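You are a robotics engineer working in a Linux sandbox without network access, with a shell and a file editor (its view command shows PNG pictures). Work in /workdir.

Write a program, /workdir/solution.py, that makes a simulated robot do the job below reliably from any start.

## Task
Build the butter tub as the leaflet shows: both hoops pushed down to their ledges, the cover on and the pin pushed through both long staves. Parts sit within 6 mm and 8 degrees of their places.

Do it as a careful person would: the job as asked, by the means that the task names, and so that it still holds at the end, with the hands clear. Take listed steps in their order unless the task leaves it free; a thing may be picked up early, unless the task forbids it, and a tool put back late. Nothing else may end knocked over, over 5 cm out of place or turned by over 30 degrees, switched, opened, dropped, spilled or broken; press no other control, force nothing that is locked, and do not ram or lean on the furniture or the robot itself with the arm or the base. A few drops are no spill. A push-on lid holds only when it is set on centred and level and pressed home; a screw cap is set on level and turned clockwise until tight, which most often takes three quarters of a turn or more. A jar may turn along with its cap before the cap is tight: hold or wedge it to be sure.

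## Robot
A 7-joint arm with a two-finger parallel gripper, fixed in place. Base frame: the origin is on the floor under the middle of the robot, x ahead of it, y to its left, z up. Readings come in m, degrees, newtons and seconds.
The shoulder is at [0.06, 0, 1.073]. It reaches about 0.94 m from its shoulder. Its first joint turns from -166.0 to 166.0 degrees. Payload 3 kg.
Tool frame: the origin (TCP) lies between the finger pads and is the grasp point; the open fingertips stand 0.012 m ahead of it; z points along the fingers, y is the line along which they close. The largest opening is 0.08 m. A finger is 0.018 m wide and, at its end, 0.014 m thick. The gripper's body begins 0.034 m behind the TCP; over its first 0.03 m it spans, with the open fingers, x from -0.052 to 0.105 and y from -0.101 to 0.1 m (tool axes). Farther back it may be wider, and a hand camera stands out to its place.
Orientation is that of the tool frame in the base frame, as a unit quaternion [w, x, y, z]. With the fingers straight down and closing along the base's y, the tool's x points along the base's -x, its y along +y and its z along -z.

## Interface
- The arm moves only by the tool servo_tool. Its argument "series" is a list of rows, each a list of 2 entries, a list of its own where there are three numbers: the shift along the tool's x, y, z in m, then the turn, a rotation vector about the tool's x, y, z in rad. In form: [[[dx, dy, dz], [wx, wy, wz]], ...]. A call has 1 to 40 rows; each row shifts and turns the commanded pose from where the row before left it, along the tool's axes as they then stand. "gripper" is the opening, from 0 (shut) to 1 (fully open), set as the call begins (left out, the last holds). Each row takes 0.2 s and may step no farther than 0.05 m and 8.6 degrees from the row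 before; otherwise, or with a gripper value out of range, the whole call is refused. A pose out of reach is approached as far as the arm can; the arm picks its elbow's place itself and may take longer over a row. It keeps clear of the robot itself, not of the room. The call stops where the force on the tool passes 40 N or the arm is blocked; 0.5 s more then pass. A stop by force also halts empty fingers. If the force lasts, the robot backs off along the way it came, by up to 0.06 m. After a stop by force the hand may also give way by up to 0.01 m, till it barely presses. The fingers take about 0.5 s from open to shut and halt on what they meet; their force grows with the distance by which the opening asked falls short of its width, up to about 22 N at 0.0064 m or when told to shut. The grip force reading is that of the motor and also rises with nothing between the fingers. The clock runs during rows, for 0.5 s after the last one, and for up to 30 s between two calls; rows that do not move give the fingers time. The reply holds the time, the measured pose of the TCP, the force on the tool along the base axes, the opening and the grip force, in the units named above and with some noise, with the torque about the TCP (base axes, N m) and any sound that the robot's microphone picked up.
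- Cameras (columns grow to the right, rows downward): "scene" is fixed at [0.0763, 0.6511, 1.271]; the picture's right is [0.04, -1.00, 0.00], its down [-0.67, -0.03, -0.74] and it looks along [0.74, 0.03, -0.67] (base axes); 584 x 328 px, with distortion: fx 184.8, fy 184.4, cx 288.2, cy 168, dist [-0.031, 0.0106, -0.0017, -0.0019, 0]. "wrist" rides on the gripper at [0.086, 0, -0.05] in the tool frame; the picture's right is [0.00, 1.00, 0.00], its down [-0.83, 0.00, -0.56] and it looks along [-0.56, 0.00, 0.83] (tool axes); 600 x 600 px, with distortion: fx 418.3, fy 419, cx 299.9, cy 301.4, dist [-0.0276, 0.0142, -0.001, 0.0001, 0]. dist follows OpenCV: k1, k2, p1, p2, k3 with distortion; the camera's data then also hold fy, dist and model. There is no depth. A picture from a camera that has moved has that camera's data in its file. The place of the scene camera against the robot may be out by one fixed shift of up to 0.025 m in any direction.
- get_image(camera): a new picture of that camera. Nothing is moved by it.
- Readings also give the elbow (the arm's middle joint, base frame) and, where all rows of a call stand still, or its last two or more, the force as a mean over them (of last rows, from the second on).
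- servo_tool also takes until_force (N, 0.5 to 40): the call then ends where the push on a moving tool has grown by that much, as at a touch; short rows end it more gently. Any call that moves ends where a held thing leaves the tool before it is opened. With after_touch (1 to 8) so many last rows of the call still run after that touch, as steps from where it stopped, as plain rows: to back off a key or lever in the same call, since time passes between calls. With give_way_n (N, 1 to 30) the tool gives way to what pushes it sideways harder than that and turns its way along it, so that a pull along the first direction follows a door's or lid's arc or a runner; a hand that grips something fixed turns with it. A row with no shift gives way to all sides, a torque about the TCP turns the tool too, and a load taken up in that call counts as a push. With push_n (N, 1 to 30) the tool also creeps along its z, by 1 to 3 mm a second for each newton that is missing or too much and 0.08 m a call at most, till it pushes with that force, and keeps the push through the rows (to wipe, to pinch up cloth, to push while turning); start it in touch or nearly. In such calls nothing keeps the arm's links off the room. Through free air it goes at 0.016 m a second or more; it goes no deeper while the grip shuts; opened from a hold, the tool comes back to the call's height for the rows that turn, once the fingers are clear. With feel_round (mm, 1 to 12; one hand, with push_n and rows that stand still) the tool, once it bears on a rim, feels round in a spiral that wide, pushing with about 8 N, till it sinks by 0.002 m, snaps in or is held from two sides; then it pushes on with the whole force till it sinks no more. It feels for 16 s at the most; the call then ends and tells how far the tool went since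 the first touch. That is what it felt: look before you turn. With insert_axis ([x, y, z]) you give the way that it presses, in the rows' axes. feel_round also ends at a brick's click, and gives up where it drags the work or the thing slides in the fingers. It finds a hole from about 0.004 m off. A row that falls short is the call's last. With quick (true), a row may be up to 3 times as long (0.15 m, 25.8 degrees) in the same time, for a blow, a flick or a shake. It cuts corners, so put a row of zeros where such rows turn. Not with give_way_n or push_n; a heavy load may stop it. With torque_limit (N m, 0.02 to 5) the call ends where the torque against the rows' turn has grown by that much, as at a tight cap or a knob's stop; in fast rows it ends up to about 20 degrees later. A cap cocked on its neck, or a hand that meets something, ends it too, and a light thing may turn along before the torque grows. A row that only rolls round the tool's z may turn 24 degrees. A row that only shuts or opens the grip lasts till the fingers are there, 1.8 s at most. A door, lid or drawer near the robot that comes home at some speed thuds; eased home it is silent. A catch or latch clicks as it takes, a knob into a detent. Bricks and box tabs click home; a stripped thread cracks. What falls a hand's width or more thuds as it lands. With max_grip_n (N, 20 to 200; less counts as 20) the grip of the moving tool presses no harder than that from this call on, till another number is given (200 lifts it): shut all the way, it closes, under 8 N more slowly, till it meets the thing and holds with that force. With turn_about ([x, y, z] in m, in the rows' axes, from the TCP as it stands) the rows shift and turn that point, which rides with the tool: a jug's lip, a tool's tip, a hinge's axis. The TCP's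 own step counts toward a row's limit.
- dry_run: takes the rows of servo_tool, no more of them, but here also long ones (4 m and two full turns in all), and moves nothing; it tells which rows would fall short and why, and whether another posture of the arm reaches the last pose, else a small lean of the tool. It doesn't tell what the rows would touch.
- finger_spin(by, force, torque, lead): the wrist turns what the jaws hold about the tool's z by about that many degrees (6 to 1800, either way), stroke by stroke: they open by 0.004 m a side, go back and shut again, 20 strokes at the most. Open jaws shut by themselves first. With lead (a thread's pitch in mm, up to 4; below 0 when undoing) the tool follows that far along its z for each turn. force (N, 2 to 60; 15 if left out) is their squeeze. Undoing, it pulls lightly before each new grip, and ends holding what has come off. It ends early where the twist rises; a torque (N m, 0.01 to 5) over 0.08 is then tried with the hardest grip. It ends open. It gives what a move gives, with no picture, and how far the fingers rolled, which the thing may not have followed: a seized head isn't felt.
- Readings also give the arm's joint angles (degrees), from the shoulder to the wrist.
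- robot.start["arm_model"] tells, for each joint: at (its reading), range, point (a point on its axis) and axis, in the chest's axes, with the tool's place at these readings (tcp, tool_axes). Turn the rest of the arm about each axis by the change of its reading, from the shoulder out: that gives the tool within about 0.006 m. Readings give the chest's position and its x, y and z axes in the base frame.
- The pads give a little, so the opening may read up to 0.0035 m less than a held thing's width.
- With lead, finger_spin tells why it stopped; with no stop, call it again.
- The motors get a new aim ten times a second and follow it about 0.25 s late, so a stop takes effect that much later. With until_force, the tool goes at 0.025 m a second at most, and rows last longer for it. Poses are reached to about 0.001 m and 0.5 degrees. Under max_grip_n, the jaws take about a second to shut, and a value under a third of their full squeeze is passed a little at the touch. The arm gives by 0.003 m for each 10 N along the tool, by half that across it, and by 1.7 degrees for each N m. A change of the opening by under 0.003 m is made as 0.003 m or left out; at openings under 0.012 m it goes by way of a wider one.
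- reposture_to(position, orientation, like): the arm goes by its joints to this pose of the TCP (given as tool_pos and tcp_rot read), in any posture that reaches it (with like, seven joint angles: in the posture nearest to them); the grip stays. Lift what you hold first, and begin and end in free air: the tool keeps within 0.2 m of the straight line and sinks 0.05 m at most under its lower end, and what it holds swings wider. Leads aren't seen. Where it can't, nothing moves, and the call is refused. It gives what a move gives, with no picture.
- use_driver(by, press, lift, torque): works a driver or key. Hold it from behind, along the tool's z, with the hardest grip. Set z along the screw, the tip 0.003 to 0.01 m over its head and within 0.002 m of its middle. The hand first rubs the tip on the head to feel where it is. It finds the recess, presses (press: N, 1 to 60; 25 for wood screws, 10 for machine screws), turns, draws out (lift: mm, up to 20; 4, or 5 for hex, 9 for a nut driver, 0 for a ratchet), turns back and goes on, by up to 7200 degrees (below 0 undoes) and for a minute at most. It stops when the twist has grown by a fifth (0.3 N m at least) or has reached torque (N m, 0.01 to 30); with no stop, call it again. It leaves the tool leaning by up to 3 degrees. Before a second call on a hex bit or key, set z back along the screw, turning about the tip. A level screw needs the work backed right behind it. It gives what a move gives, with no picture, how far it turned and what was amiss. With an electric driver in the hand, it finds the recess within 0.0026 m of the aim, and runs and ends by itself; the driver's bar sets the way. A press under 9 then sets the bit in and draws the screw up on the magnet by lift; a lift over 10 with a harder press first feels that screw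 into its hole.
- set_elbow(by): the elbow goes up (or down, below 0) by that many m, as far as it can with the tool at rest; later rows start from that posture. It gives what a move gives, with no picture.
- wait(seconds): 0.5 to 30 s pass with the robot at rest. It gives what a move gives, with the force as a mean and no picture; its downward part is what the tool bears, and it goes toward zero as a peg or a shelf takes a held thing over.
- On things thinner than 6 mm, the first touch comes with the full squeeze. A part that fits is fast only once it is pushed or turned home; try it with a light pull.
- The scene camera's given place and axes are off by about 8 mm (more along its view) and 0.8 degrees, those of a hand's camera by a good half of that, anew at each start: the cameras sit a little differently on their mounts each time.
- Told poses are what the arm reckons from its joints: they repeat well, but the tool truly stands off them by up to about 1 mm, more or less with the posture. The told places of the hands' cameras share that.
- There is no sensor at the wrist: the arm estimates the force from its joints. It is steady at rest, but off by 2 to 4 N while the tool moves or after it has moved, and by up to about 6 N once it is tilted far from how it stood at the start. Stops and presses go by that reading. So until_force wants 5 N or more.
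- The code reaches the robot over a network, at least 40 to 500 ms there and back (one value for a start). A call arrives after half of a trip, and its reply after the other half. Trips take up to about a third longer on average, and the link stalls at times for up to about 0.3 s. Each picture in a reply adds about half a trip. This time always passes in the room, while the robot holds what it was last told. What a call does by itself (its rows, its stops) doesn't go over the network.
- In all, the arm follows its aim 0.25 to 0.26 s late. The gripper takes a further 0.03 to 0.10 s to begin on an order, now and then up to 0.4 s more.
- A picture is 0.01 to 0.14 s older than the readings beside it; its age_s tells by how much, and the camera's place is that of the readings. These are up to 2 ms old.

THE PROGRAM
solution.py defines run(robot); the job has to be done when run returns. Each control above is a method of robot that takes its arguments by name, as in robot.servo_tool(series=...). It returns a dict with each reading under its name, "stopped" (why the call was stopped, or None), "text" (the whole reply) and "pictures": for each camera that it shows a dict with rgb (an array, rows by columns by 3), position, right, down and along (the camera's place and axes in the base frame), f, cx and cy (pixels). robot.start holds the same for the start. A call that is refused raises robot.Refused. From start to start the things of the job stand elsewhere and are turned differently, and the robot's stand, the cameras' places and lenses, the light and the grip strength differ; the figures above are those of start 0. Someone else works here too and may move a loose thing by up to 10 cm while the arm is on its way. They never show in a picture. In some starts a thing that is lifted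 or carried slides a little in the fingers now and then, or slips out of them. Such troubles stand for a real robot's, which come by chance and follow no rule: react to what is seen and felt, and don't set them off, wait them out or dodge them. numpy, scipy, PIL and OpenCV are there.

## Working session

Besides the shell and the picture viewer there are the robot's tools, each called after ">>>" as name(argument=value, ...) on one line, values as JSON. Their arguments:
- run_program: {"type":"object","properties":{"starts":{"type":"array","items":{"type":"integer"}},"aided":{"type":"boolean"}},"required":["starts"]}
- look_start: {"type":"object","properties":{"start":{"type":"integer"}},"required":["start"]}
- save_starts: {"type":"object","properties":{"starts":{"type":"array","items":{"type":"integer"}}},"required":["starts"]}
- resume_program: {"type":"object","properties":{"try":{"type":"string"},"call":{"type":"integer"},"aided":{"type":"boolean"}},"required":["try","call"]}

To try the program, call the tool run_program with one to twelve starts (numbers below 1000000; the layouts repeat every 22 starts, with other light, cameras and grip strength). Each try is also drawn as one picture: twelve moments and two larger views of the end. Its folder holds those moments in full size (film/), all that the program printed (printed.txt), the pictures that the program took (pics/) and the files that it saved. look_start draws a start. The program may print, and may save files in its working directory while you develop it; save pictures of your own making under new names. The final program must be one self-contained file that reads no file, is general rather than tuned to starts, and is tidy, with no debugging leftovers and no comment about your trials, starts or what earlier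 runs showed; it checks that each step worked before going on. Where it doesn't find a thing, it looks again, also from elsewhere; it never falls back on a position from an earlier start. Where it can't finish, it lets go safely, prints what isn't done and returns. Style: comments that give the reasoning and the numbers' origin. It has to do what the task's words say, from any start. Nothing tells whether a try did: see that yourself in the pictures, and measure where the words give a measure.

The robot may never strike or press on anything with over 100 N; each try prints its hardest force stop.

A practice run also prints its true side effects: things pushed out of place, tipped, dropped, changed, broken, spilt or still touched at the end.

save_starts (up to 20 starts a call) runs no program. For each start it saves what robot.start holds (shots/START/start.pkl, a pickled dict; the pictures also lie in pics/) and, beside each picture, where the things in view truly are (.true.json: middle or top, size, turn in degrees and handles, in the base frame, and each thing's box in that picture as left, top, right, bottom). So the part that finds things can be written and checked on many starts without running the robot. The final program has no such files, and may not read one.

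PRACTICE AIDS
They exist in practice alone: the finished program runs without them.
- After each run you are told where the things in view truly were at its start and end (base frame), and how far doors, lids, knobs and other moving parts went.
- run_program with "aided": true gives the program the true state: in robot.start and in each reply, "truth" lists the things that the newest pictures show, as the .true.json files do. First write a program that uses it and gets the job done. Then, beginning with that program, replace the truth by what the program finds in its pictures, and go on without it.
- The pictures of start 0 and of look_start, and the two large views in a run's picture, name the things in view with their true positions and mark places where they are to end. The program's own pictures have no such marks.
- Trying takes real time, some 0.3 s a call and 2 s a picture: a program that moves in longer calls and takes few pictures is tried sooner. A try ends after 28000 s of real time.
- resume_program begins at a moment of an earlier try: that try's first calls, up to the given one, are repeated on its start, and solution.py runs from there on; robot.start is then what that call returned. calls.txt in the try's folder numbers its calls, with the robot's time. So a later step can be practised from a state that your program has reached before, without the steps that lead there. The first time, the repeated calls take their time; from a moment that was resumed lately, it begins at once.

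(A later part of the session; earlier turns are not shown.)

```bash
cd /workdir/dev && cat src/70_scene.py
```

```text
# ------------------------------------------------------------------ what stands where

KIT = {LONG: 2, SHORT: 8, LIGHT_HOOP: 1, DARK_HOOP: 1, COVER: 1, PIN: 1}
STAVES, HOOPS = (LONG, SHORT), (LIGHT_HOOP, DARK_HOOP)
HOOPED_LEAN = -0.7      # degrees; a hoop draws the staves in till their joints are shut


def stave_for(k):
    """The kind of stave that belongs in the k-th of the ten places round the tub."""
    return SHORT if k % 5 else LONG


def below(z):
    return np.array([box((-2000, 2000), (-2000, 2000), (z / MM - 300, z / MM))])


def out_from_shoulder(points):
    return norm((points - SHOULDER)[..., :2], axis=-1)


class Scene:
    """The parts as last seen, and the ways to look at them."""

    def __init__(self, arm):
        self.arm = arm
        self.tub = self.board = self.leaflet = None
        self.surveyed = False
        self.loose = []             # parts that lie about
        self.built = {}             # parts in their places, by the place's name
        self.pushed = set()         # the kinds of hoop that were felt on their ledges
        self.strays = np.zeros((0, 2, 3))       # edges of whatever else stands up from the table
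        self.phantoms = []          # finds that close looks did not bear out
        self.misses = []            # where a part would not go down
        self.rounds = 0             # how often it has looked round again
        self.views = []             # pictures taken since the hand last touched anything
        # Till the table is known, the hand keeps above the height at which it started.
        self.unknown = below(min(arm.T[2, 3] - 0.04, SHOULDER[2] - 0.06))

    @property
    def floor(self):
        return self.tub.T[2, 3] - BOARD_THICKNESS

    @property
    def clutter(self):
        return np.concatenate([NO_BOXES] + [post(line, self.floor) for line in self.strays])

    def parts(self, *without):
        fixtures = [p for p in (self.tub, self.board, self.leaflet) if p]
        return [p for p in fixtures + self.loose + list(self.built.values()) if p not in without]

    def obstacles(self, *without):
        table = below(self.floor) if self.board else NO_BOXES
        return np.concatenate([ROBOT_BULK, table, self.unknown, self.clutter, boxes_of(self.parts(*without))])

    def missing(self, shape):
        return KIT[shape] - sum(p.shape is shape for p in self.parts())

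    def on_board(self, *point):
        return apply(self.board.T, point)

    def look(self, eye, target, rolls=None):
        view = look(self.arm, eye, target, self.obstacles(), rolls)
        if view:
            self.views.append(view)
        return view

    def find_tub(self):
        """Sweep the hand camera round from on high till it shows the tub's bottom."""
        tub = spot_tub(self.arm.picture())
        self.arm.servo(shifted(self.arm.T, max(0.03, SHOULDER[2] + 0.02 - self.arm.T[2, 3]) * UP))
        for reach, azimuth in [(r, a * DEG) for r in (0.55, 0.35, 0.75) for a in (20, 60, 100, -20, -60, -100)]:
            if tub.score > 0.55:
                break
            way = level_dir(azimuth)
            view = self.look(SHOULDER + 0.75 * reach * way + 0.16 * UP, SHOULDER + reach * way - 0.35 * UP)
            tub = spot_tub(view) if view else tub
        if tub.score <= 0.55:
            raise Trouble("the tub's bottom is not to be seen")
        self.tub = tub

    def find_board(self):
        """See the tub from several sides, which gives a first calibration; then find the board."""
        tub = self.tub
        # The leaflet on its stand is the tallest thing near the work, at 0.26 m.
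        self.unknown = below(tub.T[2, 3] + 0.265)
        inward = heading(SHOULDER - tub.middle) + 0.4 * np.sin(2 * self.rounds)
        sightings = []
        for side, lean, roll in ((0, 0.17, 0), (75, 0.15, 70), (-75, 0.15, -70), (0, 0.01, 130), (0, 0.06, -130)):
            eye = tub.middle + lean * level_dir(inward + side * DEG) + 0.35 * UP
            view = self.look(eye, tub.middle, (roll + np.array([0, -25, 25, -50, 50])) * DEG)
            own = view and spot_tub(view)
            if own and own.score > 0.5 and norm(own.middle - tub.middle) < 0.15:
                own.T = nearest_turn(own.T, (sightings[0][2] if sightings else own).T, 36 * DEG)
                sightings.append((0, view, own))
        if len(sightings) < 3:
            self.rounds += 1
            raise Trouble("the tub's bottom is not to be seen from enough sides")
        tub.T = sightings[0][2].T
        calibrate(self.arm.calibration, [tub], sightings)
        self.views = [view for _, view, _ in sightings]
        self.board = find_board(tub, self.views)
        if not self.board:
            self.rounds += 1
            raise Trouble("the board is not to be seen")
        tub.T = nearest_turn(tub.T, self.board.T, 36 * DEG)

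    def recalibrate(self, views):
        """Many views of the racks and the tub fix the camera's place to a few tenths of a millimetre."""
        for reaches in ((10, 7, 4, 2), (7, 4, 2), (5, 3, 2)):
            parts = [self.tub, self.board]
            sightings = [(k, view, rate(fit(Part(p.shape, p.T), [view], reaches=reaches, stiffness=LOOSE / 4), [view]))
                         for k, p in enumerate(parts) for view in views]
            calibrate(self.arm.calibration, parts, [s for s in sightings if s[2].score > 0.3])

    def scan(self, stations):
        """Look from each station; each later round stands 0.04 m off to another side."""
        aside = 0.04 * level_dir(2.4 * self.rounds) * (self.rounds > 0)
        for eye, target in stations:
            self.look(self.on_board(*eye) + aside, self.on_board(*target))

    def survey(self):
        """Look over the whole board and find the kit's parts and all that stands about."""
        self.find_tub()
        self.find_board()
        self.scan(RIGHT_STATIONS)
        self.recalibrate(self.views)
        self.leaflet = find_leaflet(space_lines(self.views, self.floor, self.floor + 0.3)[0], self.board)
        if self.leaflet:
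            self.unknown = below(self.floor + 0.2)      # a long stave may stand anywhere
        self.scan(STAVE_STATIONS)
        self.recalibrate(self.views)
        self.search(self.views)
        self.unknown, self.surveyed = NO_BOXES, True

    def search(self, views):
        """Find the missing parts in these views; what else stands up in them is kept as clutter."""
        lines, votes = space_lines(views, self.floor - 4 * MM, self.floor + 0.3)
        near = (np.abs(apply(inv(self.board.T), lines.mean(1))[:, :2] - (-0.05, 0)) < (0.7, 0.35)).all(1)
        lines, votes = lines[near], votes[near]
        for shape, x in product((LIGHT_HOOP, DARK_HOOP, COVER), (0.3, -0.3)):
            if self.missing(shape):
                self.adopt([find_flat(shape, views, self.parts(), self.on_board(x, 0, 0), 0.38, self.floor)])
        wanted = self.missing(LONG) + self.missing(SHORT)
        if wanted > 0:
            x, y = np.meshgrid(np.arange(-0.66, 0.36, 0.003), np.arange(-0.26, 0.26, 0.003))
            grid = np.float32(apply(self.board.T, np.dstack([x, y, 0 * x])))
            self.adopt(find_staves(lines, views, self.parts(), self.floor, grid, wanted))
        if self.missing(PIN):
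            self.adopt(find_pins(views, self.parts(), self.on_board(0, 0, 0), 0.62, self.floor))
        odd = (votes >= 3) & (lines[..., 2].max(1) > self.floor + 0.025) & unexplained(lines, self.parts(), 6 * MM)
        unseen = sum(view.shows(self.strays.mean(1)) for view in views) < 4
        self.strays = np.concatenate([lines[odd], self.strays[unseen & unexplained(self.strays, self.parts(), 6 * MM)]])

    def adopt(self, finds):
        """Take finds for parts of the kit. One that has proved false before has to be very clear."""
        for part in filter(None, finds):
            refuted = any(p.shape is part.shape and norm(p.middle - part.middle) < 0.015 for p in self.phantoms)
            if (part.shape in STAVES or self.missing(part.shape)) and (part.score > 0.55 or not refuted):
                self.loose.append(part)

    def review(self, views):
        """Bring the known parts up to date with these views, forget those that have gone, and seek the missing."""
        self.refit_board(showing(views, self.on_board(-0.265, -0.065, 0), 4))
        near = showing(views, self.tub.middle + 0.1 * UP, 7)
        if len(near) > 2:
            for k in self.review_tub(near, 0.2):
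                if LIGHT_HOOP not in self.built:        # staves within a hoop cannot go anywhere
                    self.forget(self.built[k])
        for part in self.loose + [self.built[shape] for shape in (COVER, PIN) if shape in self.built]:
            near = showing(views, part.middle, 6)
            if len(near) > 2 and not self.update(part, near, 0.36):
                self.forget(part)
        if len(views) > 2 and any(self.missing(shape) for shape in KIT):
            self.search(views)
        self.sort_out()

    def review_tub(self, views, least):
        """Refit the tub, its staves and its hoops; gives the places of the staves that the views do not bear out."""
        found, doubtful = self.refit_tub(views), []
        for k in (0, 5) if COVER in self.built else range(10):
            shape, stave = stave_for(k), self.built.get(k)
            if stave or self.missing(shape):
                cover = near_boxes(self.tub, views, solid(self.parts(stave)))
                fits = [rate(fit(Part(self.crown(k), groove_place(self, k, lean).T), views, cover, (5, 3, 2), SLIDING), views, cover)
                        for lean in ([HOOPED_LEAN] if self.pushed else (0, 2, -2, -4, -6, -8))]
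                # An empty place scores about 0.1, a stave 0.4 to 0.8. Most staves stand upright.
                crown = max(fits, key=lambda f: f.score + 0.1 * (f is fits[0]))
                if crown.score > (least if stave else 0.4):
                    self.built[k] = stave = stave or Part(shape, crown.T)
                    stave.T, stave.score = crown.T, crown.score
                elif stave and crown.shown > 150:
                    doubtful.append(k)
        for shape in self.pushed:
            hoop = self.built[shape]
            hoop.T = self.tub.T @ pose(p=HOME[shape] * UP)
            hoop.T = self.refit(hoop, views, (3, 2), SLIDING).T
        if not self.refit_tub(views) and not found:
            raise Trouble("the tub is not to be seen")
        return doubtful

    def sort_out(self):
        """Parts that have come to their places count as built, and those that have left them as loose."""
        others = self.loose + [self.built.pop(shape) for shape in (COVER, PIN) if shape in self.built]
        self.loose = []
        for part in others:
            name = place_of(self, part)
            if name is None or name in self.built:
                self.loose.append(part)
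            else:
                self.built[name] = part

    def forget(self, part):
        self.loose = [p for p in self.loose if p is not part]
        self.built = {name: p for name, p in self.built.items() if p is not part}

    def rise(self):
        """Go up out of the work, and keep above it: a long stave may stand anywhere now."""
        self.views = []
        if self.arm.T[2, 3] < self.floor + 0.2:
            self.arm.feel(shifted(self.arm.T, (self.floor + 0.22 - self.arm.T[2, 3]) * UP), force=12, step=0.02)
        self.unknown = below(self.floor + 0.2)

    def look_round(self, point, wide=0.13):
        """Look at a place from all sides, from above anything that may stand there now."""
        self.rise()
        middle = np.r_[point[:2], self.floor + 0.02]
        start = heading(self.arm.T[:3, 3] - middle)
        for k in range(7):
            way = level_dir(start + k * 2 * np.pi / 7)
            self.look(middle + wide * way + 0.31 * UP, middle + 0.25 * wide * way)
        self.review(self.views)
        self.unknown = NO_BOXES

    def look_into_tub(self):
        """Three pictures from above, which show the tops of all the staves; once there are hoops, more from the side."""
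        top = self.tub.T[:3, 3] + SHORT_TOP * UP
        start, wide = heading(self.arm.T[:3, 3] - top), 0.14 if self.pushed else 0.09
        eyes = [top + wide * level_dir(start + k * 120 * DEG) + 0.21 * UP for k in range(3)]
        return list(filter(None, (self.look(eye, top - 0.02 * UP) for eye in eyes)))

    def look_at_holes(self):
        """Fit the long staves to pictures from where the pin comes, which show both holes."""
        holes = apply(self.tub.T, HOLE_HEIGHT * UP)
        eyes = [holes + self.tub.T[:3, :3] @ (0.15 * level_dir(a * DEG) + 0.09 * UP) for a in (-30, 0, 30)]
        views = list(filter(None, (self.look(eye, holes) for eye in eyes)))
        if len(views) > 1:
            self.review_tub(views, 0.3)
            for k in (0, 5):
                stave = self.built[k]
                crown = fit(Part(self.crown(k), stave.T), views, solid(self.parts(stave)), (4, 3, 2, 2), LEVEL)
                stave.T = crown.T if norm(crown.middle - stave.middle) < 2.5 * MM else stave.T

    def look_everywhere(self):
        self.rise()
        self.rounds += 1
        self.scan(RIGHT_STATIONS + STAVE_STATIONS)
        self.review(self.views)
        self.unknown = NO_BOXES

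    def inspect(self, part, count=2, distance=0.22):
        """Take close pictures of a part from sides that show much of it and lie well apart."""
        ways = np.array([np.cos(e) * level_dir(a) + np.sin(e) * UP
                         for e in (48 * DEG, 68 * DEG) for a in np.arange(10) * 36 * DEG])
        eyes = part.middle + distance * ways
        points, cover = apply(part.T, part.shape.points[::4]), boxes_of(self.parts(part, self.board, self.tub))
        merit = np.array([1 - hidden(eye, points, cover).mean() for eye in eyes])
        merit += 0.4 * np.abs(ways @ part.T[:3, 0]) * (part.shape in STAVES) - 8 * np.maximum(0, out_from_shoulder(eyes) - 0.7)
        views = []
        for _ in range(count + 3):
            spread = np.min([angle_between(ways, v.eye - part.middle) for v in views] + [np.full(len(ways), 45 * DEG)], 0)
            k = np.argmax(merit + 1.5 * spread - 0.4 * norm(eyes - self.arm.T[:3, 3], axis=1))
            merit[k] = -np.inf
            views += filter(None, [self.look(eyes[k], part.middle)])
            if len(views) == count:
                break
        return views

    def refit(self, part, views, reaches=(5, 3, 2, 2), stiffness=LOOSE):
        """A copy of the part fitted to the views, with the other parts in the way."""
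        cover = near_boxes(part, views, solid(self.parts(part)))
        return rate(fit(Part(part.shape, part.T), views, cover, reaches, stiffness), views, cover)

    def stand_under(self, shape, T):
        """The height of what an upright stave stands on. Its steps look alike, so pictures alone may miss it by 3 mm."""
        foot = T[:3, 3]
        if shape not in STAVES or T[2, 2] < np.cos(8 * DEG):
            return None
        in_tub = norm((foot - self.tub.T[:3, 3])[:2]) < 0.07
        height = self.floor + BOARD_THICKNESS * within(apply(inv(self.board.T), foot), BOARD_AREA) + GROOVE_FLOOR * in_tub
        return height if abs(foot[2] - height) < 7 * MM else None

    def update(self, part, views, least=0.42):
        """Fit a part anew from where it was; False if the views do not bear it out there or close by."""
        cover = near_boxes(part, views, solid(self.parts(part)))

        def attempt(T, reaches):
            stand = self.stand_under(part.shape, T)
            if stand is None:
                return rate(fit(Part(part.shape, T), views, cover, reaches), views, cover)
            return rate(fit(Part(part.shape, shifted(T, (stand - T[2, 3]) * UP)), views, cover, reaches, STANDING), views, cover)

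        fits = [attempt(part.T, (3, 2, 2)), attempt(part.T, (10, 7, 4, 3, 2, 2))]
        if max(f.score for f in fits) < 0.66:
            steps = [d * MM * axis for axis in part.T[:3, :3].T for d in (-7, 7)]
            steps += [d * MM * part.T[:3, 0 if part.shape is COVER else 2] for d in (-28, -16, 16, 28)]
            fits += ([settle_pin(part.T, views, cover)] if part.shape is PIN
                     else [attempt(shifted(part.T, step), (8, 5, 3, 2, 2)) for step in steps])
        # Of two poses that fit about as well, the one nearer to the old pose is the likelier.
        best = max(fits, key=lambda f: f.gain - 0.02 * f.shown * min(norm(f.middle - part.middle) / (2 * MM), 2))
        if part.shape in STAVES and part in self.loose and len(views) > 1:
            turned = best_turn(best, views, cover)
            best = turned if turned.gain > 1.1 * best.gain else best
        if best.score > least:
            part.T, part.score = best.T, best.score
        # A part that the others hide cannot be said to have gone.
        return best.score > least or fits[0].shown < 60 * len(views)

    def crown(self, k):
        return crown_shape(stave_for(k), tuple(side for side in (-1, 1) if (k + side) % 10 not in self.built))

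    def whole_tub(self):
        """The tub's bottom and what shows of the parts on it, as one part. A hoop counts once it is down."""
        own = inv(self.tub.T)
        parts = {name: p for name, p in self.built.items() if name not in HOOPS or name in self.pushed}
        edges = [carried(own @ p.T, (self.crown(name) if p.shape in STAVES else p.shape).edges) for name, p in parts.items()
                 if p.shape is not SHORT or COVER not in parts]
        return Part(Shape("tub", edges + [BOTTOM.edges], BOTTOM.boxes, placed(own, solid([self.tub, *parts.values()]))), self.tub.T)

    def refit_tub(self, views, cover=NO_BOXES):
        """The tub slides on the board at a nudge, and what is built on it goes along. False if it is not found.

        A single view cannot tell how it is turned; with several it is sought farther off as well.
        """
        whole = self.whole_tub()
        cover = np.concatenate([cover, near_boxes(whole, views, solid(self.loose))])

        def attempt(T):
            stiffness = SLIDING * [1, 1, 1, 1, 1, 1 if len(views) > 1 else 1e4]
            return rate(fit(Part(whole.shape, T), views, cover, (5, 4, 3, 2, 2), stiffness), views, cover)

        tub = attempt(whole.T)
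        if tub.shown < 400:
            return True
        if tub.score < 0.3 and len(views) > 1:
            tub = max([tub] + [attempt(T) for T in slid_poses(whole, views, 0.12, 32 * DEG)], key=lambda p: p.score)
        if not self.built:      # the floor's ten flats look alike
            tub.T = nearest_turn(tub.T, self.board.T, 36 * DEG)
        self.tub.score = tub.score
        if tub.score < 0.22 or (len(views) == 1 and norm(tub.middle - whole.middle) > 3 * MM):
            return False
        for part in self.built.values():
            part.T = tub.T @ inv(self.tub.T) @ part.T
        self.tub.T = tub.T
        return True

    def refit_board(self, views, cover=NO_BOXES):
        """The board, too, may be pushed along with all that lies on it. It is known by its racks."""
        board, cover = self.board, np.concatenate([cover, solid(self.parts(self.board))])

        def attempt(T, reaches=(8, 5, 3, 2, 2)):
            return rate(fit(Part(RACKS, T), views, cover, reaches, SLIDING), views, cover)

        unmoved = attempt(board.T, ())
        if unmoved.shown < 800 or unmoved.score > 0.5:
            return
        racks = attempt(board.T)
        if racks.score < 0.45:      # by less than half the slots' spacing, since they look alike
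            racks = max([racks] + [attempt(T) for T in slid_poses(unmoved, views, 0.026, 3 * DEG)], key=lambda p: p.gain)
        if racks.score > max(0.45, unmoved.score + 0.15):
            motion = racks.T @ inv(board.T)
            for part in [p for p in self.parts(self.leaflet) if within(apply(inv(board.T), p.middle), BOARD_AREA)]:
                part.T = motion @ part.T

    def check(self, part):
        """Look closely at a part, unless that has just been done; if it has gone, look for it."""
        close = [v for v in self.views if norm(v.eye - part.middle) < 0.28 and angle_between(v.T[:3, 2], part.middle - v.eye) < 15 * DEG]
        views = close if len(close) > 1 else self.inspect(part)
        self.refit_board(views)
        if len(views) > 1 and self.update(part, views):
            part.doubts = 0
            return views
        part.doubts += 1
        if part.doubts > 1:
            self.forget(part)
            self.phantoms.append(part)
        self.look_round(part.middle)
        raise Trouble(f"the {part.shape.name} was not where it had been seen")


def post(line, floor):
    """A box from the table up to a line in space."""
    way = (line[1] - line[0]) * [1, 1, 0]
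    half = norm(way) / 2 / MM + 3
    return placed(pose(rot(2, heading(way)), (*line.mean(0)[:2], floor)),
                  np.array([box((-half, half), (-3, 3), (0, (line[:, 2].max() - floor) / MM + 2))]))


# Eye and target in the board's frame. These show the leaflet's stand and what lies right of the tub.
RIGHT_STATIONS = ([((x, -0.08, 0.39), (0.9 * x, 0.16, 0.03)) for x in (0.0, 0.15, 0.3, 0.45)]
                  + [((x, -0.2, 0.36), (0.9 * x + 0.05, -0.1, 0)) for x in (0.55, 0.42)]
                  + [((x, -0.26, 0.37), (x + 0.03, -0.08, 0)) for x in (0.28, 0.12)])
# Slanting views from the front and along the racks, which show standing
# staves, and views from above. Neighbours are some 0.13 m apart, so that each place is in five or more of them.
STAVE_STATIONS = ([((x, -0.34, 0.31), (x - 0.02, -0.06, 0.02)) for x in (0.0, -0.14, -0.28, -0.42)]
                  + [((-0.58, -0.22, 0.33), (-0.42, -0.06, 0.02))]
                  + [((x, -0.1, 0.37), (x - 0.03, -0.04, 0)) for x in (-0.52, -0.39, -0.26, -0.13)]
                  + [((-0.06, 0.0, 0.3), (-0.28, 0.0, 0.02))]
                  + [((x, 0.06, 0.35), (x - 0.03, 0.05, 0)) for x in (-0.18, -0.31, -0.44)]
                  + [((-0.5, 0.0, 0.31), (-0.26, 0.0, 0.02))])
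```

```bash
cd /workdir/dev && cat src/80_grasps.py src/84_plans.py
```

```text
# ------------------------------------------------------------------ grasps, and plans to move a part

PLAY = 4.5 * MM         # room between each finger and the part as the hand comes in
RELEASE = 2.5 * MM      # the same as it lets go
FINGER_ROOM, BODY_ROOM = 1.2 * MM, 2.5 * MM
STAND_OFF = 0.055
GROOVE_FLOOR, GROOVE_RADIUS = 5 * MM, 56 * MM


class Grasps:
    """Ways to hold a shape: tool poses in its frame, widths between the fingers, and what speaks against each.

    Grasps of one family differ only in depth. A shallow one is made with the fingertips on the table.
    """

    def __init__(self, T, width, cost, family, shallow):
        self.T, self.width, self.cost, self.family, self.shallow = T, width, cost, family, shallow

    def __len__(self):
        return len(self.T)

    def __getitem__(self, which):
        return Grasps(*(column[which] for column in vars(self).values()))

    def hands(self, play):
        """The hand's boxes in the tool frame for each grasp."""
        spread = np.concatenate([fingers(2.0) - fingers(0.0), 0 * HAND])
        return hand_boxes(0.0) + spread * (opening_for(self.width, play) / 2)[:, None, None, None]


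def opening_for(width, play):
    # The jaws reach openings under 12 mm only by way of a wider one.
    return np.maximum(width + 2 * play, 12.5 * MM)


def grasps_from(shape, table):
    """Grasps from rows of (TCP in mm, way in, closing line, width in mm, cost, family, shallow).

    The camera may be on either side; it should see the part's length, so that a slip can be measured.
    """
    tcp, way, closing, width, cost, family, shallow = (np.array(column * 2) for column in zip(*table))
    side = np.repeat([1, -1], len(table))
    T = pose(axes(way, side[:, None] * np.cross(closing, way)), tcp * MM)
    if shape in STAVES or shape is PIN:
        spine = apply(inv(T @ CAMERA), np.linspace(0, 2 * shape.middle[2], 16)[:, None] * UP)
        u = np.clip(spine[..., :2] / np.maximum(spine[..., 2:], 1e-3), -0.68, 0.68)
        cost = cost + 1.5 * np.exp(-norm(np.ptp(u, axis=1), axis=1) / 0.2)
    grasps = Grasps(T, width * MM, cost, 2 * family + (side > 0), shallow)
    return grasps[gaps(placed(T, HAND), shape.boxes, 0.004).min(1) > 2.5 * MM]


def edge_grasps(shape, roll):
    """The pads close on the stave's outer corners, their line turned by roll about its length.

    They have to reach past those corners, since the bevels squeeze out of the grip.
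    """
    top = shape.height / MM
    spots = [(22, 10.9, 42.1), (40, 10.9, 42.1), (67, 8, 40.2), (76, 8, 40.2), (85, 8, 40.2)]
    spots += [(z, 5.2, 38.4) for z in np.arange(108, top - 8, 14)]
    table = []
    for family, ((z, x, width), angle, side) in enumerate(product(spots, (0, 20, 35, 44, 52, 60, 70, 80, 90, 102, 115), (1, -1))):
        sin, cos = np.sin(angle * DEG), np.cos(angle * DEG)
        way = rot(2, roll) @ (side * sin, 0, -cos)
        deepest = 12 * sin + 9 * abs(cos)
        # One pad bites more than the middle and one less. Rolled by about 18 degrees,
        # the one on the inner face's side of the corner may lie flat on its bevel.
        lever = 20 * abs(np.sin(roll))
        spare = min(lever, (x - 2) * (side > 0 and abs(roll) > 11.5 * DEG) - lever)
        for least in [b for b in (1, 2, 3, 4.5, 6.5, 9) if b < deepest + spare - 1 and angle > 30] + [deepest + spare]:
            if least > 0.9:
                tcp = np.array([x, 0, z]) - (deepest + spare - least) / max(sin, 0.1) * way
                cost = 0.3 + 0.8 * np.exp(-least / 2.5) + 0.025 * min(abs(roll) / DEG, 10) + 0.005 * abs(z - 0.5 * top)
                table.append((tcp, way, rot(2, roll)[:, 1], width * np.cos(roll), cost, family, least < 6))
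    return table


def face_grasps(shape):
    """The outer pad has to cover the crown of the stave's arc, so it may be 7.5 mm off the middle at most.

    The deeper the stave is in the fingers, the farther it can slide before it falls.
    """
    top = shape.height / MM
    spots = [(top - 4, 8), (top - 8, 8), (top - 14, 8), (top - 29, 8 if top > 150 else 11), (76, 11), (32, 14)]
    spots += [(125, 8)] * (top > 150)
    table = []
    for (z, width), angle, y in product(spots, (0, 6, 12, 20, 35, 50, 65, 78, 90, 110), (-7.5, -4, 0, 4, 7.5)):
        for side in (1, -1) if angle else (1,):
            way = np.array([0, side * np.sin(angle * DEG), -np.cos(angle * DEG)])
            cost = 0.004 * y * y + 0.005 * angle + 0.003 * max(0, top - 30 - z) + np.exp((z - top) / 12)
            table.append(((width / 2, y, z), way, (1, 0, 0), width, cost, 1000 + len(table), False))
    return table


def hoop_grasps(shape):
    """The wall is pinched by its upper part, so that the rest can go over the staves."""
    table = []
    for family, lean in enumerate(np.array([0, -15, 15, -30, 30, -45, 45]) * DEG):
        way = rot(0, lean) @ -UP
        tip = np.array([shape.radius / MM, 0, 9 + 9 * abs(np.sin(lean))])
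        table.append((tip - 12 * way, way, (1, 0, 0), 5.1, 0.02 * abs(lean) / DEG, family, False))
    return table


def cover_grasps():
    table = []
    for x, lean in product((0, -12, 12, -24, 24), np.array([0, -15, 15, -30, 30, -45, 45]) * DEG):
        way = rot(1, lean) @ -UP
        tip = np.array([x, 0, 19.5 + 9 * abs(np.sin(lean))])
        table.append((tip - 12 * way, way, (0, 1, 0), 16, 0.01 * abs(x) + 0.015 * abs(lean) / DEG, len(table), False))
    return table


def pin_grasps():
    """By the head, to push it home, best with the hand leaning so that the camera looks ahead; by the shaft, to lay it elsewhere."""
    table = []
    for family, ((z, width), angle) in enumerate(product(((160, 19.8), (125, 10), (90, 10), (55, 10)), (45, 52, 60, 75, 90, 110, 130))):
        sin, cos = np.sin(angle * DEG), np.cos(angle * DEG)
        way = np.array([sin, 0, -cos])
        for bite in (3, 5, 8, 11):
            tcp = z * UP - (12 * sin + 9 * abs(cos) - bite) / sin * way
            table.append((tcp, way, (0, 1, 0), width, 0.9 * np.exp(-bite / 3) + 0.008 * abs(angle - 50), family, bite < 7))
    return table


@lru_cache(maxsize=None)
def grasps_of(shape, rolls=()):
    if shape in STAVES:
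        table = edge_grasps(shape, 0.0) + face_grasps(shape)
        for k, roll in enumerate(rolls, 1):
            table += [(*row[:5], row[5] + 2000 * k, row[6]) for row in edge_grasps(shape, roll * DEG)]
        return grasps_from(shape, table)
    return grasps_from(shape, cover_grasps() if shape is COVER else pin_grasps() if shape is PIN else hoop_grasps(shape))


def grasps_for(part):
    """A lying stave also gets grasps with a more level closing line, so that both fingers can get low."""
    x, y, z = part.T[2, :3]
    if part.shape not in STAVES or abs(z) > 0.9 or abs(y) > abs(x):
        return grasps_of(part.shape)
    level = int(round(np.clip(np.arctan(y / x) / DEG, -20, 20)))
    return grasps_of(part.shape, tuple(roll for roll in (level, level - np.sign(level) * 4, level - np.sign(level) * 8)
                                       if roll * level > 0 and (roll == level or abs(roll) > 3)))


def alike(shape, T):
    """The poses in which the part looks the same."""
    if shape in STAVES:
        return [T]
    if shape is PIN:        # its x points down, or nearly
        T = pose(axes(T[:3, 2], (1e-3, 0, -1)), T[:3, 3])
        return [T @ pose(rot(2, angle * DEG)) for angle in (0, -25, 25, -50, 50)]
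    count = 2 if shape is COVER else 24
    return [T @ pose(rot(2, 2 * np.pi * k / count)) for k in range(count)]


def hand_room(tools, hands, obstacles):
    """For each tool pose, how much more room than they need the fingers and the rest of the hand have."""
    boxes = hands @ np.swapaxes(tools[:, None, :3, :3], -1, -2)
    boxes[..., 3, :] += tools[:, None, :3, 3]
    boxes[..., 4, :] = hands[..., 4, :]
    room = gaps(boxes, obstacles, 0.016)
    return np.minimum(room[:, :6].min(1) - FINGER_ROOM, (room[:, 6:].min(1) - BODY_ROOM) / 3)


class Hold:
    """The hand on a part at one pose: the way by which it comes or goes empty, and the way that it goes laden."""

    def __init__(self, T, grasps, k, way, laden, cost):
        self.T, self.index, self.way, self.laden, self.cost = T, k, way, laden, cost
        self.grasp, self.width, self.shallow = grasps.T[k], grasps.width[k], grasps.shallow[k]
        self.place = self.q_empty = self.q_laden = None

    def check(self, obstacles):
        """Find a posture from which the arm can go both ways, and add its cost."""
        tool = self.T @ self.grasp
        for q in postures(tool)[::7][:4]:
            ways = []
            for offsets in ([self.way], self.laden):
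                stops = [tool] + [shifted(tool, offset) for offset in offsets]
                ways.append(follow(q, np.concatenate([between(a, b, 0.025, 1) for a, b in zip(stops, stops[1:])])))
            if all(way is not None for way in ways) and gaps(link_boxes(np.concatenate([[q]] + ways)), obstacles).min() > 0.012:
                self.q_empty, self.q_laden = ways[0][-1], ways[1][-1]
                self.cost += posture_cost(q)
                return
        self.cost = np.inf


def holds(T, grasps, play, laden, obstacles, squeeze=0.0):
    """The grasps of a part at T that leave the hand room, also on its way; laden lists offsets, the nearest first.

    Once a part is in the hand there is no choice of grasp, and the hand may squeeze by more closely.
    """
    tools, hands = T @ grasps.T, grown(grasps.hands(play), -squeeze)
    # The flange, 0.207 m behind the TCP, gets no farther than 0.8 m from the shoulder.
    live = np.flatnonzero((tools[:, 2, 2] < 0.1) & (norm(apply(tools, [(0, 0, -0.207)])[:, 0] - SHOULDER, axis=1) < 0.8))
    room = np.full(len(tools), -1.0)
    room[live] = hand_room(tools[live], hands[live], obstacles)
    live = np.flatnonzero(room > 0)
    live = live[np.lexsort((grasps.cost[live], grasps.family[live]))]
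    live = live[np.unique(grasps.family[live], return_index=True)[1]]
    for start, end in zip([np.zeros(3)] + laden, laden):
        for share in (0.4, 1):
            live = live[hand_room(shifted(tools[live], start + share * (end - start)), hands[live], obstacles) > 0]
    found = []
    back = -tools[:, :3, 2]
    rising = unit(UP - tools[:, 2:3, 1] * tools[:, :3, 1])
    for way in (back, unit(back + rising), rising):
        along = room[live]
        for distance in (0.008, 0.02, 0.035, STAND_OFF):
            along = np.minimum(along, hand_room(shifted(tools[live], distance * way[live]), hands[live], obstacles))
        found += [Hold(T, grasps, k, STAND_OFF * way[k], laden, 0.9 * np.exp(-r / (1.3 * MM)))
                  for k, r in zip(live, along) if r > 0]
        live = live[along <= 0]
    return found


def way_out(part, others):
    """A straight way by which the part comes free of the others, as near to straight up as can be, or None."""
    if part.shape is PIN and clash(part, [p for p in others if p.shape is LONG]):
        return 0.16 * part.T[:3, 2]
    fixed = solid(others)
    ways = [UP] + [rot(2, a * DEG) @ rot(1, e * DEG) @ UP for e in (20, 45, 70) for a in range(0, 360, 45)]
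    if abs(part.T[2, 2]) > 0.9:
        ways.insert(0, part.T[:3, 2] * np.sign(part.T[2, 2]))
    least = min(gaps(placed(part.T, part.shape.core), fixed).min(), 0) - 0.5 * MM
    for way in ways:
        steps = np.arange(3, 61, 3)[:, None] * MM * way
        if gaps(placed(shifted(part.T, steps), part.shape.core), fixed).min() > least:
            return 0.06 * way
    return None


@dataclass(eq=False)
class Place:
    """Where a part may go, and how it gets there."""

    frame: Part                 # the tub or the board
    local: np.ndarray           # the part's pose in that frame
    offsets: list               # the offsets in that frame by which it comes, the last first
    cost: float = 0.0
    name: object = None
    slack: float = 4 * MM       # how far short of its place the part may be let go
    beyond: float = 4 * MM      # how far past its place it may go in search of a touch
    force: float = 6.0          # the push at which it ends; the arm cannot feel less
    watched: bool = False       # whether the hand stops to look at each of the offsets
    squeeze: float = 0.0        # by how much the hand's margins are cut

    @property
    def T(self):
        return self.frame.T @ self.local

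    @property
    def entry(self):
        return [self.frame.T[:3, :3] @ offset for offset in self.offsets]


def drops(shape, grasps, places, obstacles, squeeze=0.0):
    """The holds in which the hand can bring a part to one of the places and let go."""
    found = []
    for place in places:
        for T in alike(shape, place.T):
            for hold in holds(T, grasps, RELEASE, place.entry, obstacles, max(squeeze, place.squeeze)):
                hold.place = place
                hold.cost += place.cost
                found.append(hold)
    return found


def cheapest(sides, obstacles):
    """One hold from each list, all with the same grasp, of least cost; postures are sought only for hopeful ones."""
    def hope(hold):
        return hold.cost + 0.1 * (hold.q_empty is None)

    groups = {}
    for k, side in enumerate(sides):
        for hold in sorted(side, key=hope):
            groups.setdefault(hold.index, [[] for _ in sides])[k].append(hold)
    groups = [group for group in groups.values() if all(group)]
    for _ in range(500 * bool(groups)):
        group = min(groups, key=lambda g: sum(hope(side[0]) for side in g))
        if any(side[0].cost == np.inf for side in group):
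            break
        fresh = [side for side in group if side[0].q_empty is None]
        if not fresh:
            return [side[0] for side in group]
        fresh[0][0].check(obstacles)
        fresh[0].sort(key=hope)
    done = [[min(side, key=lambda h: np.inf if h.q_empty is None else h.cost) for side in group] for group in groups]
    done = [pair for pair in done if all(hold.q_empty is not None for hold in pair)]
    return min(done, key=total_cost, default=None)


def total_cost(plan):
    return sum(hold.cost for hold in plan) if plan else np.inf


def picks(part, others, obstacles):
    """The holds in which the hand can take the part and lift it free, and the grasps that they index."""
    lift = way_out(part, others)
    grasps = grasps_for(part)
    found = [] if lift is None else [hold for T in alike(part.shape, part.T)
                                     for hold in holds(T, grasps, PLAY, [lift], obstacles)]
    used, indices = np.unique([hold.index for hold in found], return_inverse=True)
    grasps = grasps[used.astype(int)]
    grasps.family = np.arange(len(grasps))
    for hold, index in zip(found, indices):
        hold.index = index
        hold.cost += grasps.cost[index]
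        # A grasp like one that has failed is put back; after two failures it is left out.
        likeness = sum(np.exp(-np.dot(apart(part.T @ failed, hold.T @ hold.grasp), (1 / 0.02, 1 / (40 * DEG))))
                       for failed in part.failed)
        hold.cost += 1.5 * likeness if likeness < 1.6 else np.inf
    return [hold for hold in found if hold.cost < np.inf], grasps
# ------------------------------------------------------------------ choosing the next move


class Move:
    """A part to be carried by a plan (the holds to take it and to set it down), or to be slid by a motion."""

    def __init__(self, part, plan=None, motion=None, end=None, sinks=False):
        self.part, self.plan, self.motion, self.sinks = part, plan, motion, sinks
        self.end = plan[-1].T if plan else end


@contextmanager
def supposing(part, T):
    actual, part.T = part.T, T
    try:
        yield
    finally:
        part.T = actual


def carry(scene, part, places, then=None, extra=NO_BOXES):
    """The best move of the part to one of the places after which then() holds. With places None, any way to take it."""
    obstacles = np.concatenate([scene.obstacles(part), extra])
    starts, grasps = picks(part, scene.parts(part), obstacles)
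    if not starts or places is None:
        plan = cheapest([starts], obstacles)
        return plan and Move(part, plan)
    ends = drops(part.shape, grasps, places() if callable(places) else places, obstacles)
    for _ in range(5):
        plan = cheapest([starts, ends], obstacles)
        if not plan:
            break
        with supposing(part, plan[1].T):
            if then is None or then():
                return Move(part, plan)
        ends = [hold for hold in ends if apart(hold.T, plan[1].T)[0] > 0.02 or apart(hold.T, plan[1].T)[1] > 20 * DEG]
    return None


def slide(scene, part, then):
    """The shortest slide of a lying part after which then() holds."""
    if part.shape in HOOPS or (part.shape is not COVER and abs(part.T[2, 2]) > 0.5):
        return None
    refused = list(part.slides)
    for motion, end, sinks in slides(scene, part):
        if len(refused) < 40 and all(np.any(np.greater(apart(end, T), (0.02, 14 * DEG))) for T in refused):
            with supposing(part, end):
                good = then()
            if good and finger_path(scene, part, motion):
                return Move(part, motion=motion, end=end, sinks=sinks)
            refused.append(end)
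    return None


def stations(scene, part):
    """Where a part can wait: a stave in a slot, the others on the board."""
    return slot_places(scene, part) if part.shape in STAVES else lying_places(scene, part)


def first(moves):
    return next(filter(None, moves), None)


def uppermost(parts):
    return sorted(parts, key=lambda p: 0.02 * len(p.failed) - p.middle[2])


def moves_toward(scene, parts, goals):
    """Ever longer ways to bring one of the parts to a goal; the first move of each, or None."""
    def ready(part):
        return carry(scene, part, goals)

    def nearly_ready(part):
        return carry(scene, part, lambda: goals + stations(scene, part))

    for part in parts:
        yield ready(part)
    for part in parts:
        yield carry(scene, part, lambda: stations(scene, part), lambda: ready(part))
    for part in (p for p in parts if p.shape in STAVES and not nearly_ready(p)):
        yield carry(scene, part, lambda: lying_places(scene, part), lambda: nearly_ready(part))


def set_aside(scene, part, avoid, then=None):
    """A move that takes a part well away from a point."""
    def away(places):
        for place in places:
            place.cost += 2 * np.exp(-norm((place.T[:3, 3] - avoid)[:2]) / 0.12)
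        return [place for place in places if norm((apply(place.T, part.shape.middle) - part.middle)[:2]) > 0.03]

    return ((part.shape in STAVES and carry(scene, part, lambda: away(slot_places(scene, part)), then))
            or carry(scene, part, lambda: away(lying_places(scene, part, [avoid])), then))


def neighbours(scene, part, reach=0.14):
    """The loose parts round a part, the nearest first; those that were moved before come later."""
    near = [(gaps(part.boxes, other.boxes, reach).min(), other) for other in scene.loose if other is not part]
    return [other for gap, other in sorted(near, key=lambda n: n[0] + 0.04 * n[1].shoves)
            if gap < reach and other.shoves < 3]


def moves_to_free(scene, parts):
    """Moves that let the hand get at one of the parts: by sliding it, or by taking its neighbours away."""
    def shove(other, part, then=None):
        move = set_aside(scene, other, part.middle, then)
        other.shoves += bool(move)
        return move

    shut_in = [part for part in parts if not carry(scene, part, None)] or parts
    for part in shut_in:
        for other in neighbours(scene, part)[:4]:
            with supposing(other, shifted(other.T, UP)):
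                helps = carry(scene, part, None)
            if helps:
                yield shove(other, part, lambda: carry(scene, part, None))
    for part in shut_in:
        for other in neighbours(scene, part, 2 * MM):
            if other.middle[2] > part.middle[2]:
                yield shove(other, part)
        yield slide(scene, part, lambda: carry(scene, part, None))
    for part in shut_in:
        for other in neighbours(scene, part):
            yield shove(other, part)
    for part in shut_in:
        for other in neighbours(scene, part, 0.05):
            yield slide(scene, other, lambda: carry(scene, other, None))


def next_move(scene, shape, goals):
    """The next move toward one of the goals, or None. Where the hand has no room there, it is made, or the margins are cut."""
    def has_room(*without):
        obstacles = scene.obstacles(*without)
        return cheapest([drops(shape, grasps_of(shape), goals, obstacles)], obstacles)

    parts = uppermost(p for p in scene.loose if p.shape is shape)
    move = first(moves_toward(scene, parts, goals))
    if not move and not has_room():
        if has_room(*scene.loose):
            return first(set_aside(scene, other, scene.tub.middle, has_room) for other in neighbours(scene, scene.tub, 0.2))
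        for goal in goals:
            goal.squeeze = 2.5 * MM
        move = first(moves_toward(scene, parts, goals))
    return move or first(moves_to_free(scene, parts))


def clearing_move(scene):
    """Before the staves go in: a move for a part that they would touch, or would shut in."""
    tub = finished_tub(scene)
    for part in uppermost(p for p in scene.loose if p.shoves < 2):
        gap = gaps(part.boxes, tub, 0.15).min()
        if gap < 0.025 or (gap < 0.15 and not carry(scene, part, None, extra=tub)):
            move = set_aside(scene, part, scene.tub.middle, lambda: carry(scene, part, None, extra=tub))
            if not move and gap < 0.05:
                move = slide(scene, part, lambda: gaps(part.boxes, tub).min() > 0.025 and carry(scene, part, None, extra=tub))
            if move:
                part.shoves += 1
                return move
    return None
```

```bash
cd /workdir/dev && cat src/82_places.py
```

```text
# ------------------------------------------------------------------ places, and sliding what cannot be gripped

BOARD_AREA = np.array([(-430, -215), (430, 115)]) * MM
TABLE_AREA = np.array([(-570, -232), (560, 260)]) * MM      # what there is of the table round the board
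SHORT_TOP, LONG_TOP = GROOVE_FLOOR + SHORT.height, GROOVE_FLOOR + LONG.height
# Heights over the board: the hoops' lower rims on their ledges, the cover's plug within the staves.
HOME = {LIGHT_HOOP: 0.059, DARK_HOOP: 0.102, COVER: SHORT_TOP - 8 * MM}


def within(points, area, margin=0.0):
    return ((points[..., :2] > area[0] + margin) & (points[..., :2] < area[1] - margin)).all(-1)


def groove_place(scene, k, out=0.0, aside=0.0, along=0.0):
    """The k-th of ten places round the tub, leaning by so many degrees and shifted along the groove.

    The stave comes from outside, where its bevels have room, but steeply: then it wedges
    its neighbours aside, whereas a level push would slide the tub.
    """
    turn = k * 36 * DEG
    local = pose(rot(2, turn + along / GROOVE_RADIUS)) @ pose(p=(GROOVE_RADIUS, 0, GROOVE_FLOOR))
    local = local @ nudged(np.eye(4), np.array([7, 0, 12]) * MM, np.array([0, 0, 0, -aside, out, 0]) * DEG)
    outside = 0.08 * UP + 0.016 * level_dir(turn)
    return Place(scene.tub, local, [0.028 * UP, outside, outside + 0.01 * UP], 0.05 * out, name=k)


def groove_places(scene, k):
    """A stave that leans outward rights itself when let go; one that leans inward may stay so.

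    It goes midway between two neighbours, and keeps 0.9 of the joint's 1.4 mm from a single one.
    Next to a long stave, a lean out and away from it makes room for the hand's body.
    """
    offsets = {side: apply(inv(groove_place(scene, j).T) @ scene.built[j].T, 0.1 * UP)[1]
               for side, j in ((-1, (k - 1) % 10), (1, (k + 1) % 10)) if j in scene.built}
    along = (np.mean(list(offsets.values())) if len(offsets) == 2
             else sum(side * min(0, side * offset + 0.5 * MM) for side, offset in offsets.items()))
    away = {1: 1, 4: -1}.get(k % 5)
    return [groove_place(scene, k, 0.7, 0, along)] + ([groove_place(scene, k, 2, away, along)] if away and len(offsets) < 2 else [])


def final_places(scene, shape):
    """Where a hoop, the cover or the pin is let go. The tub slides before the arm feels a level push, so their way in is watched."""
    def on_long_staves(*point):
        return [apply(inv(scene.tub.T) @ scene.built[k].T, np.array(point) * MM) for k in (0, 5)]

    if shape is PIN:
        # Along the line between the two holes, till the head is 1.5 mm from the stave.
        # The tip meets them 143 and 27 mm before that. The hand looks just past each, so that a miss hardly moves the tub.
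        near, far = on_long_staves(8, 0, HOLE_HEIGHT / MM)
        back = unit(near - far)
        return [Place(scene.tub, pose(axes(back, -UP), near - 0.1435 * back), [d * MM * back for d in (11, 21, 40, 85, 125, 137, 158)],
                      name=shape, slack=3 * MM, beyond=0, watched=True)]
    # The cover ends pressed home. A hoop is led over the short staves till the inner finger is about to meet them.
    end = HOME[shape] if shape is COVER else SHORT_TOP - 6 * MM
    shorts = np.mean([apply(inv(scene.tub.T) @ scene.built[k].T, SHORT.height * UP) for k in range(10)], 0) * [1, 1, 0]
    tops = on_long_staves(0, 0, LONG.height / MM)
    entry = [np.mean(tops, 0) * [1, 1, 0] - shorts + (LONG_TOP + height - end) * UP for height in (-0.014, 0.012)]
    return [Place(scene.tub, pose(axes(UP, tops[0] - tops[1]), shorts + end * UP), entry, name=shape, slack=3 * MM, watched=True,
                  **({"beyond": 7 * MM, "force": 15} if shape is COVER else {"beyond": 0}))]


def pushing_way(scene, shape, sides):
    """A posture over a hoop and the tool's poses down to its ledge, from the first of these sides that has room; or None.

    The shut fingers lie along the hoop, with their inner edge 3.6 mm in from its rim and so 1 mm off
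    the staves. The hand leans out so that its body clears them too.
    """
    obstacles = scene.obstacles(*(p for p in scene.built.values() if p.shape is not LONG))
    for side, lean in product(sides, np.array([15, 22]) * DEG):
        R = axes((-np.sin(lean), 0, -np.cos(lean)), (1, 0, 0))
        edge = np.array([shape.radius - 1.35 * MM, 0, HOME[shape] + 0.017 + 3.6 * MM * np.tan(lean)])
        home = scene.tub.T @ pose(rot(2, side * DEG)) @ pose(R, edge - R @ (-9 * MM, 0, 12 * MM))
        above = shifted(home, (SHORT_TOP + 0.035 - edge[2]) * UP)
        way = between(above, shifted(home, -7 * MM * UP), 0.015, 1)
        if gaps(placed(way, hand_boxes(0.0)), obstacles).min() > 2 * MM:
            for q in postures(above)[::7][:4]:
                down = follow(q, way)
                if down is not None and gaps(link_boxes(down), obstacles).min() > 0.012:
                    return q, above, home
    return None


def place_of(scene, part):
    """The name of the place that a part is in, or None. A hoop has its place once it is round the long staves."""
    shape, T = part.shape, inv(scene.tub.T) @ part.T
    if shape in STAVES:
        k = int(round(heading(T[:3, 3]) / (36 * DEG))) % 10
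        there = np.all(np.less(apart(part.T, groove_place(scene, k).T), (5 * MM, 7 * DEG)))
        return k if there and shape is stave_for(k) else None
    if shape is PIN:
        ends = apply(T, [(0, 0, 0), (0, 0, 0.145)]) - (GROOVE_FLOOR + HOLE_HEIGHT) * UP
        there = norm(ends[:, 1:], axis=1).max() < 0.01 and abs(ends[1, 0] - 0.064) < 5 * MM and ends[0, 0] < -0.07
    elif shape is COVER:
        there = norm(T[:3, 3] - HOME[shape] * UP) < 4 * MM and T[2, 2] > np.cos(4 * DEG)
    else:
        there = norm(T[:2, 3]) < 0.012 and HOME[shape] - 0.01 < T[2, 3] < LONG_TOP - 0.005 and T[2, 2] > np.cos(20 * DEG)
    return shape if there else None


def finished_tub(scene):
    """The boxes of all ten staves in their places."""
    return boxes_of([Part(stave_for(k), groove_place(scene, k).T) for k in range(10)])


def is_free(place, part, scene, margin):
    """Whether the loose parts leave room for this part in the place and on its way in."""
    others = np.concatenate([scene.clutter, boxes_of([p for p in scene.loose if p is not part])])
    poses = shifted(place.T, np.array([np.zeros(3)] + place.entry))
    return gaps(placed(poses, part.shape.boxes), others).min() > margin


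def slot_places(scene, part):
    """The free slots of the racks: a stave stands in one while the hand takes a new grip."""
    places = [Place(scene.board, pose(rot(2, turn), (x * MM, y * MM, 0)) @ pose(p=(-7 * MM, 0, 0)), [0.045 * UP], 1.0)
              for x, y, turn in product(RACK_SLOTS, RACK_ROWS, (0, np.pi))]
    places = [place for place in places if is_free(place, part, scene, 7 * MM)]
    lying = [p.middle for p in scene.loose if p is not part and p.shape in STAVES and p.T[2, 2] < 0.9]
    for place in places:        # a stave that stands is in the way of those that lie near
        place.cost += sum(0.15 * np.exp(-norm((middle - place.T[:3, 3])[:2]) / 0.08) for middle in lying)
        place.cost += 6 * max(0, out_from_shoulder(place.T[:3, 3]) - 0.66)
        place.cost += sum(norm(miss - place.T[:3, 3]) < 0.03 for miss in scene.misses)
    return places


def resting(shape, flat_down=True):
    """The pose of a part that lies on the plane z = 0 with its middle over the origin and its length along x."""
    if shape is PIN:                            # on its head and its tip
        R, support = rot(1, 88 * DEG), (9.9, 0, 145)
    elif shape in STAVES and flat_down:
        R, support = axes((1, 0, 0), UP), (0, 0, 0)
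    elif shape in STAVES:                       # on its thickest step and its top
        R, support = rot(1, 90 * DEG + np.arctan(6 * MM / (shape.height - 0.057))), (14, 0, 52)
    else:
        R, support = np.eye(3), (0, 0, 0)
    return pose(R, -np.r_[(R @ shape.middle)[:2], (R @ support)[2] * MM])


def lying_places(scene, part, avoid=()):
    """Roomy places to lay a part on the board, in good reach, clear of the tub and far from the points to avoid."""
    shape, board = part.shape, scene.board
    x, y = np.meshgrid(np.arange(-0.41, 0.42, 0.025), np.arange(-0.2, 0.11, 0.025))
    spots = np.c_[x.ravel(), y.ravel(), 0 * x.ravel()]
    spots = spots[norm(spots - apply(inv(board.T), scene.tub.T[:3, 3]), axis=1) > 0.15]
    others = np.concatenate([scene.clutter, board.boxes[1:], boxes_of(scene.parts(part, board)), finished_tub(scene)])
    base = 2 * np.abs(out_from_shoulder(apply(board.T, spots)) - 0.55)
    for point in [*avoid, *scene.misses]:
        base += np.exp(-norm((apply(board.T, spots) - point)[:, :2], axis=1) / 0.08)
    places = []
    turns = np.arange(1 if shape in HOOPS else 12) * 30 * DEG
    for flat_down, turn in product((True, False)[:1 + (shape in STAVES)], turns):
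        local = pose(rot(2, turn), spots) @ resting(shape, flat_down)
        room = gaps(placed(board.T @ local, shape.boxes), others, 0.045).min(1)
        on_board = within(apply(local, shape.points[::5]), BOARD_AREA, -6 * MM).all(1)
        cost = np.where(on_board & (room > 7 * MM), base + 20 * (0.045 - room), np.inf)
        for _ in range(2):
            k = cost.argmin()
            if cost[k] < np.inf:
                places.append(Place(board, local[k], [0.05 * UP], 2 + cost[k], slack=0.015))
                cost[norm(spots - spots[k], axis=1) < 0.08] = np.inf
    return sorted(places, key=lambda place: place.cost)


def slides(scene, part):
    """Level motions that bring a lying part to where the fingers have room beside it, the shortest first.

    Each is the motion, the pose in which the part should come to lie, and whether it sinks on the way.
    """
    shape, board = part.shape, scene.board
    lie = resting(shape, part.T[2, 0] > 0)
    length = 0 if shape is COVER else 2
    yaw = heading(board.T[:3, :3].T @ part.T[:3, length])
    steps = np.array([np.zeros(3)] + [d * MM * level_dir(a) for d in (12, 24, 38, 55, 80, 115, 160, 220)
                                      for a in np.r_[np.arange(16) * np.pi / 8, yaw, yaw + np.pi]])
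    turns = np.array([0, -10, 10, -22, 22, -38, 38, -60, 60]) * DEG
    steps, turns = np.repeat(steps, len(turns), 0), np.tile(turns, len(steps))
    spots = apply(inv(board.T), part.middle) * [1, 1, 0] + steps
    ends = pose(rot(2, yaw + turns), spots) @ lie
    rim = apply(ends, shape.points[::5])
    # It has to end with its middle well on the board, or wholly on the table.
    on_board = within(spots, BOARD_AREA, 0.024) & (part.middle[2] > board.T[2, 3] + 2 * MM)
    on_table = ~within(rim, BOARD_AREA, -2 * MM).any(1) & within(rim, TABLE_AREA).all(1)
    ends = board.T @ shifted(ends, -BOARD_THICKNESS * on_table[:, None] * UP)
    others = scene.parts(part)
    standing = np.concatenate([scene.clutter, boxes_of([p for p in others if p is not board]), board.boxes[1:]])
    live = np.flatnonzero(on_board | on_table)
    live = live[gaps(placed(ends[live], shape.boxes), standing).min(1) > MM]

    def motions(share):
        R = rot(2, share * turns[live])
        return pose(R, part.middle - R @ part.middle + share * steps[live] @ board.T[:3, :3].T)

    fixed = np.concatenate([solid(others), scene.tub.boxes])
    least = min(gaps(placed(part.T, shape.core), fixed).min() - 0.7 * MM, MM)
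    for share in (0.1, 0.2, 0.35, 0.5, 0.65, 0.8, 1):
        live = live[gaps(placed(motions(share) @ part.T, shape.core), fixed).min(1) > least]
    # The room for the fingers beside the best few places along its length.
    sides = np.array([box((x - 11, x + 11), (side * 24, side * 45), (3, 40))
                      for x in np.linspace(-0.7, 0.7, 5) * shape.size / MM for side in (-1, 1)])
    frames = board.T @ pose(rot(2, yaw + turns[live]), spots[live] - BOARD_THICKNESS * on_table[live, None] * UP)
    room = gaps(placed(frames, sides), np.concatenate([standing, board.boxes[:1]]), 0.02)
    room = np.sort(room.reshape(len(live), 5, 2).min(2), 1)[:, -3:]
    cost = (norm(steps[live], axis=1) / 0.1 + np.abs(turns[live]) / (50 * DEG) + (room < 2 * MM).sum(1) * 0.5
            + 6 * np.maximum(0, out_from_shoulder(frames[:, :3, 3]) - 0.68))
    moves = motions(1)
    return [(moves[k], ends[live[k]], abs(apply(ends[live[k]], shape.middle)[2] - part.middle[2]) > 2 * MM)
            for k in np.argsort(cost) if room[k, -1] > 2 * MM]


def finger_path(scene, part, motion):
    """A posture over the part and the tool's poses by which the shut fingertips press on it and slide it; or None."""
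    shape = part.shape
    if shape in STAVES and part.T[2, 0] > 0:
        points = [(14, 0, 30), (11, 0, 75), (8, 0, shape.height / MM - 17)]
    elif shape in STAVES:                       # between the two places on which it rests
        points = [(0, 0, z) for z in np.linspace(66, shape.height / MM - 22, 3)]
    else:
        points = [(x, 0, 32) for x in (-22, 0, 22)] if shape is COVER else [(0, 0, z) for z in (40, 90, 158)]
    points = apply(part.T, np.array(points) * MM) + (shape is PIN) * np.outer((5, 5, 9.9), UP) * MM
    length = part.T[:3, 0 if shape is COVER else 2]
    turn = to_rotvec(motion[:3, :3])[2]
    # Pressed where it moves the most, the part turns with the fingers.
    order = np.argsort(-norm(apply(motion, points) - points, axis=1)) if abs(turn) > DEG else (1, 0, 2)
    tool, obstacles = hand_boxes(0.0), scene.obstacles(part)
    for lean, point, across in product((0, 18, -18, 32, -32), points[list(order)], (0, 90)):
        for closing in (rot(2, (across + flip) * DEG) @ unit(length * [1, 1, 0]) for flip in (0, 180)):
            way = from_rotvec(lean * DEG * closing) @ -UP
            side = np.cross(closing, way)
            start = pose(axes(way, side), point - 0.012 * way + 9 * MM * np.sign(np.round(side[2], 3)) * side)
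            R = rot(2, np.linspace(0, turn, 9))
            moved = np.linspace(part.middle, apply(motion, part.middle), 9)
            path = pose(R, moved - R @ part.middle) @ start
            above = shifted(start, 0.04 * UP)
            route_poses = np.concatenate([between(above, start, 0.02, 1), path, [shifted(path[-1], 0.04 * UP)]])
            if gaps(placed(route_poses, tool), obstacles).min() > 1.5 * MM:
                for q in postures(above)[::9][:3]:
                    if follow(q, route_poses) is not None:
                        return q, path
    return None
```

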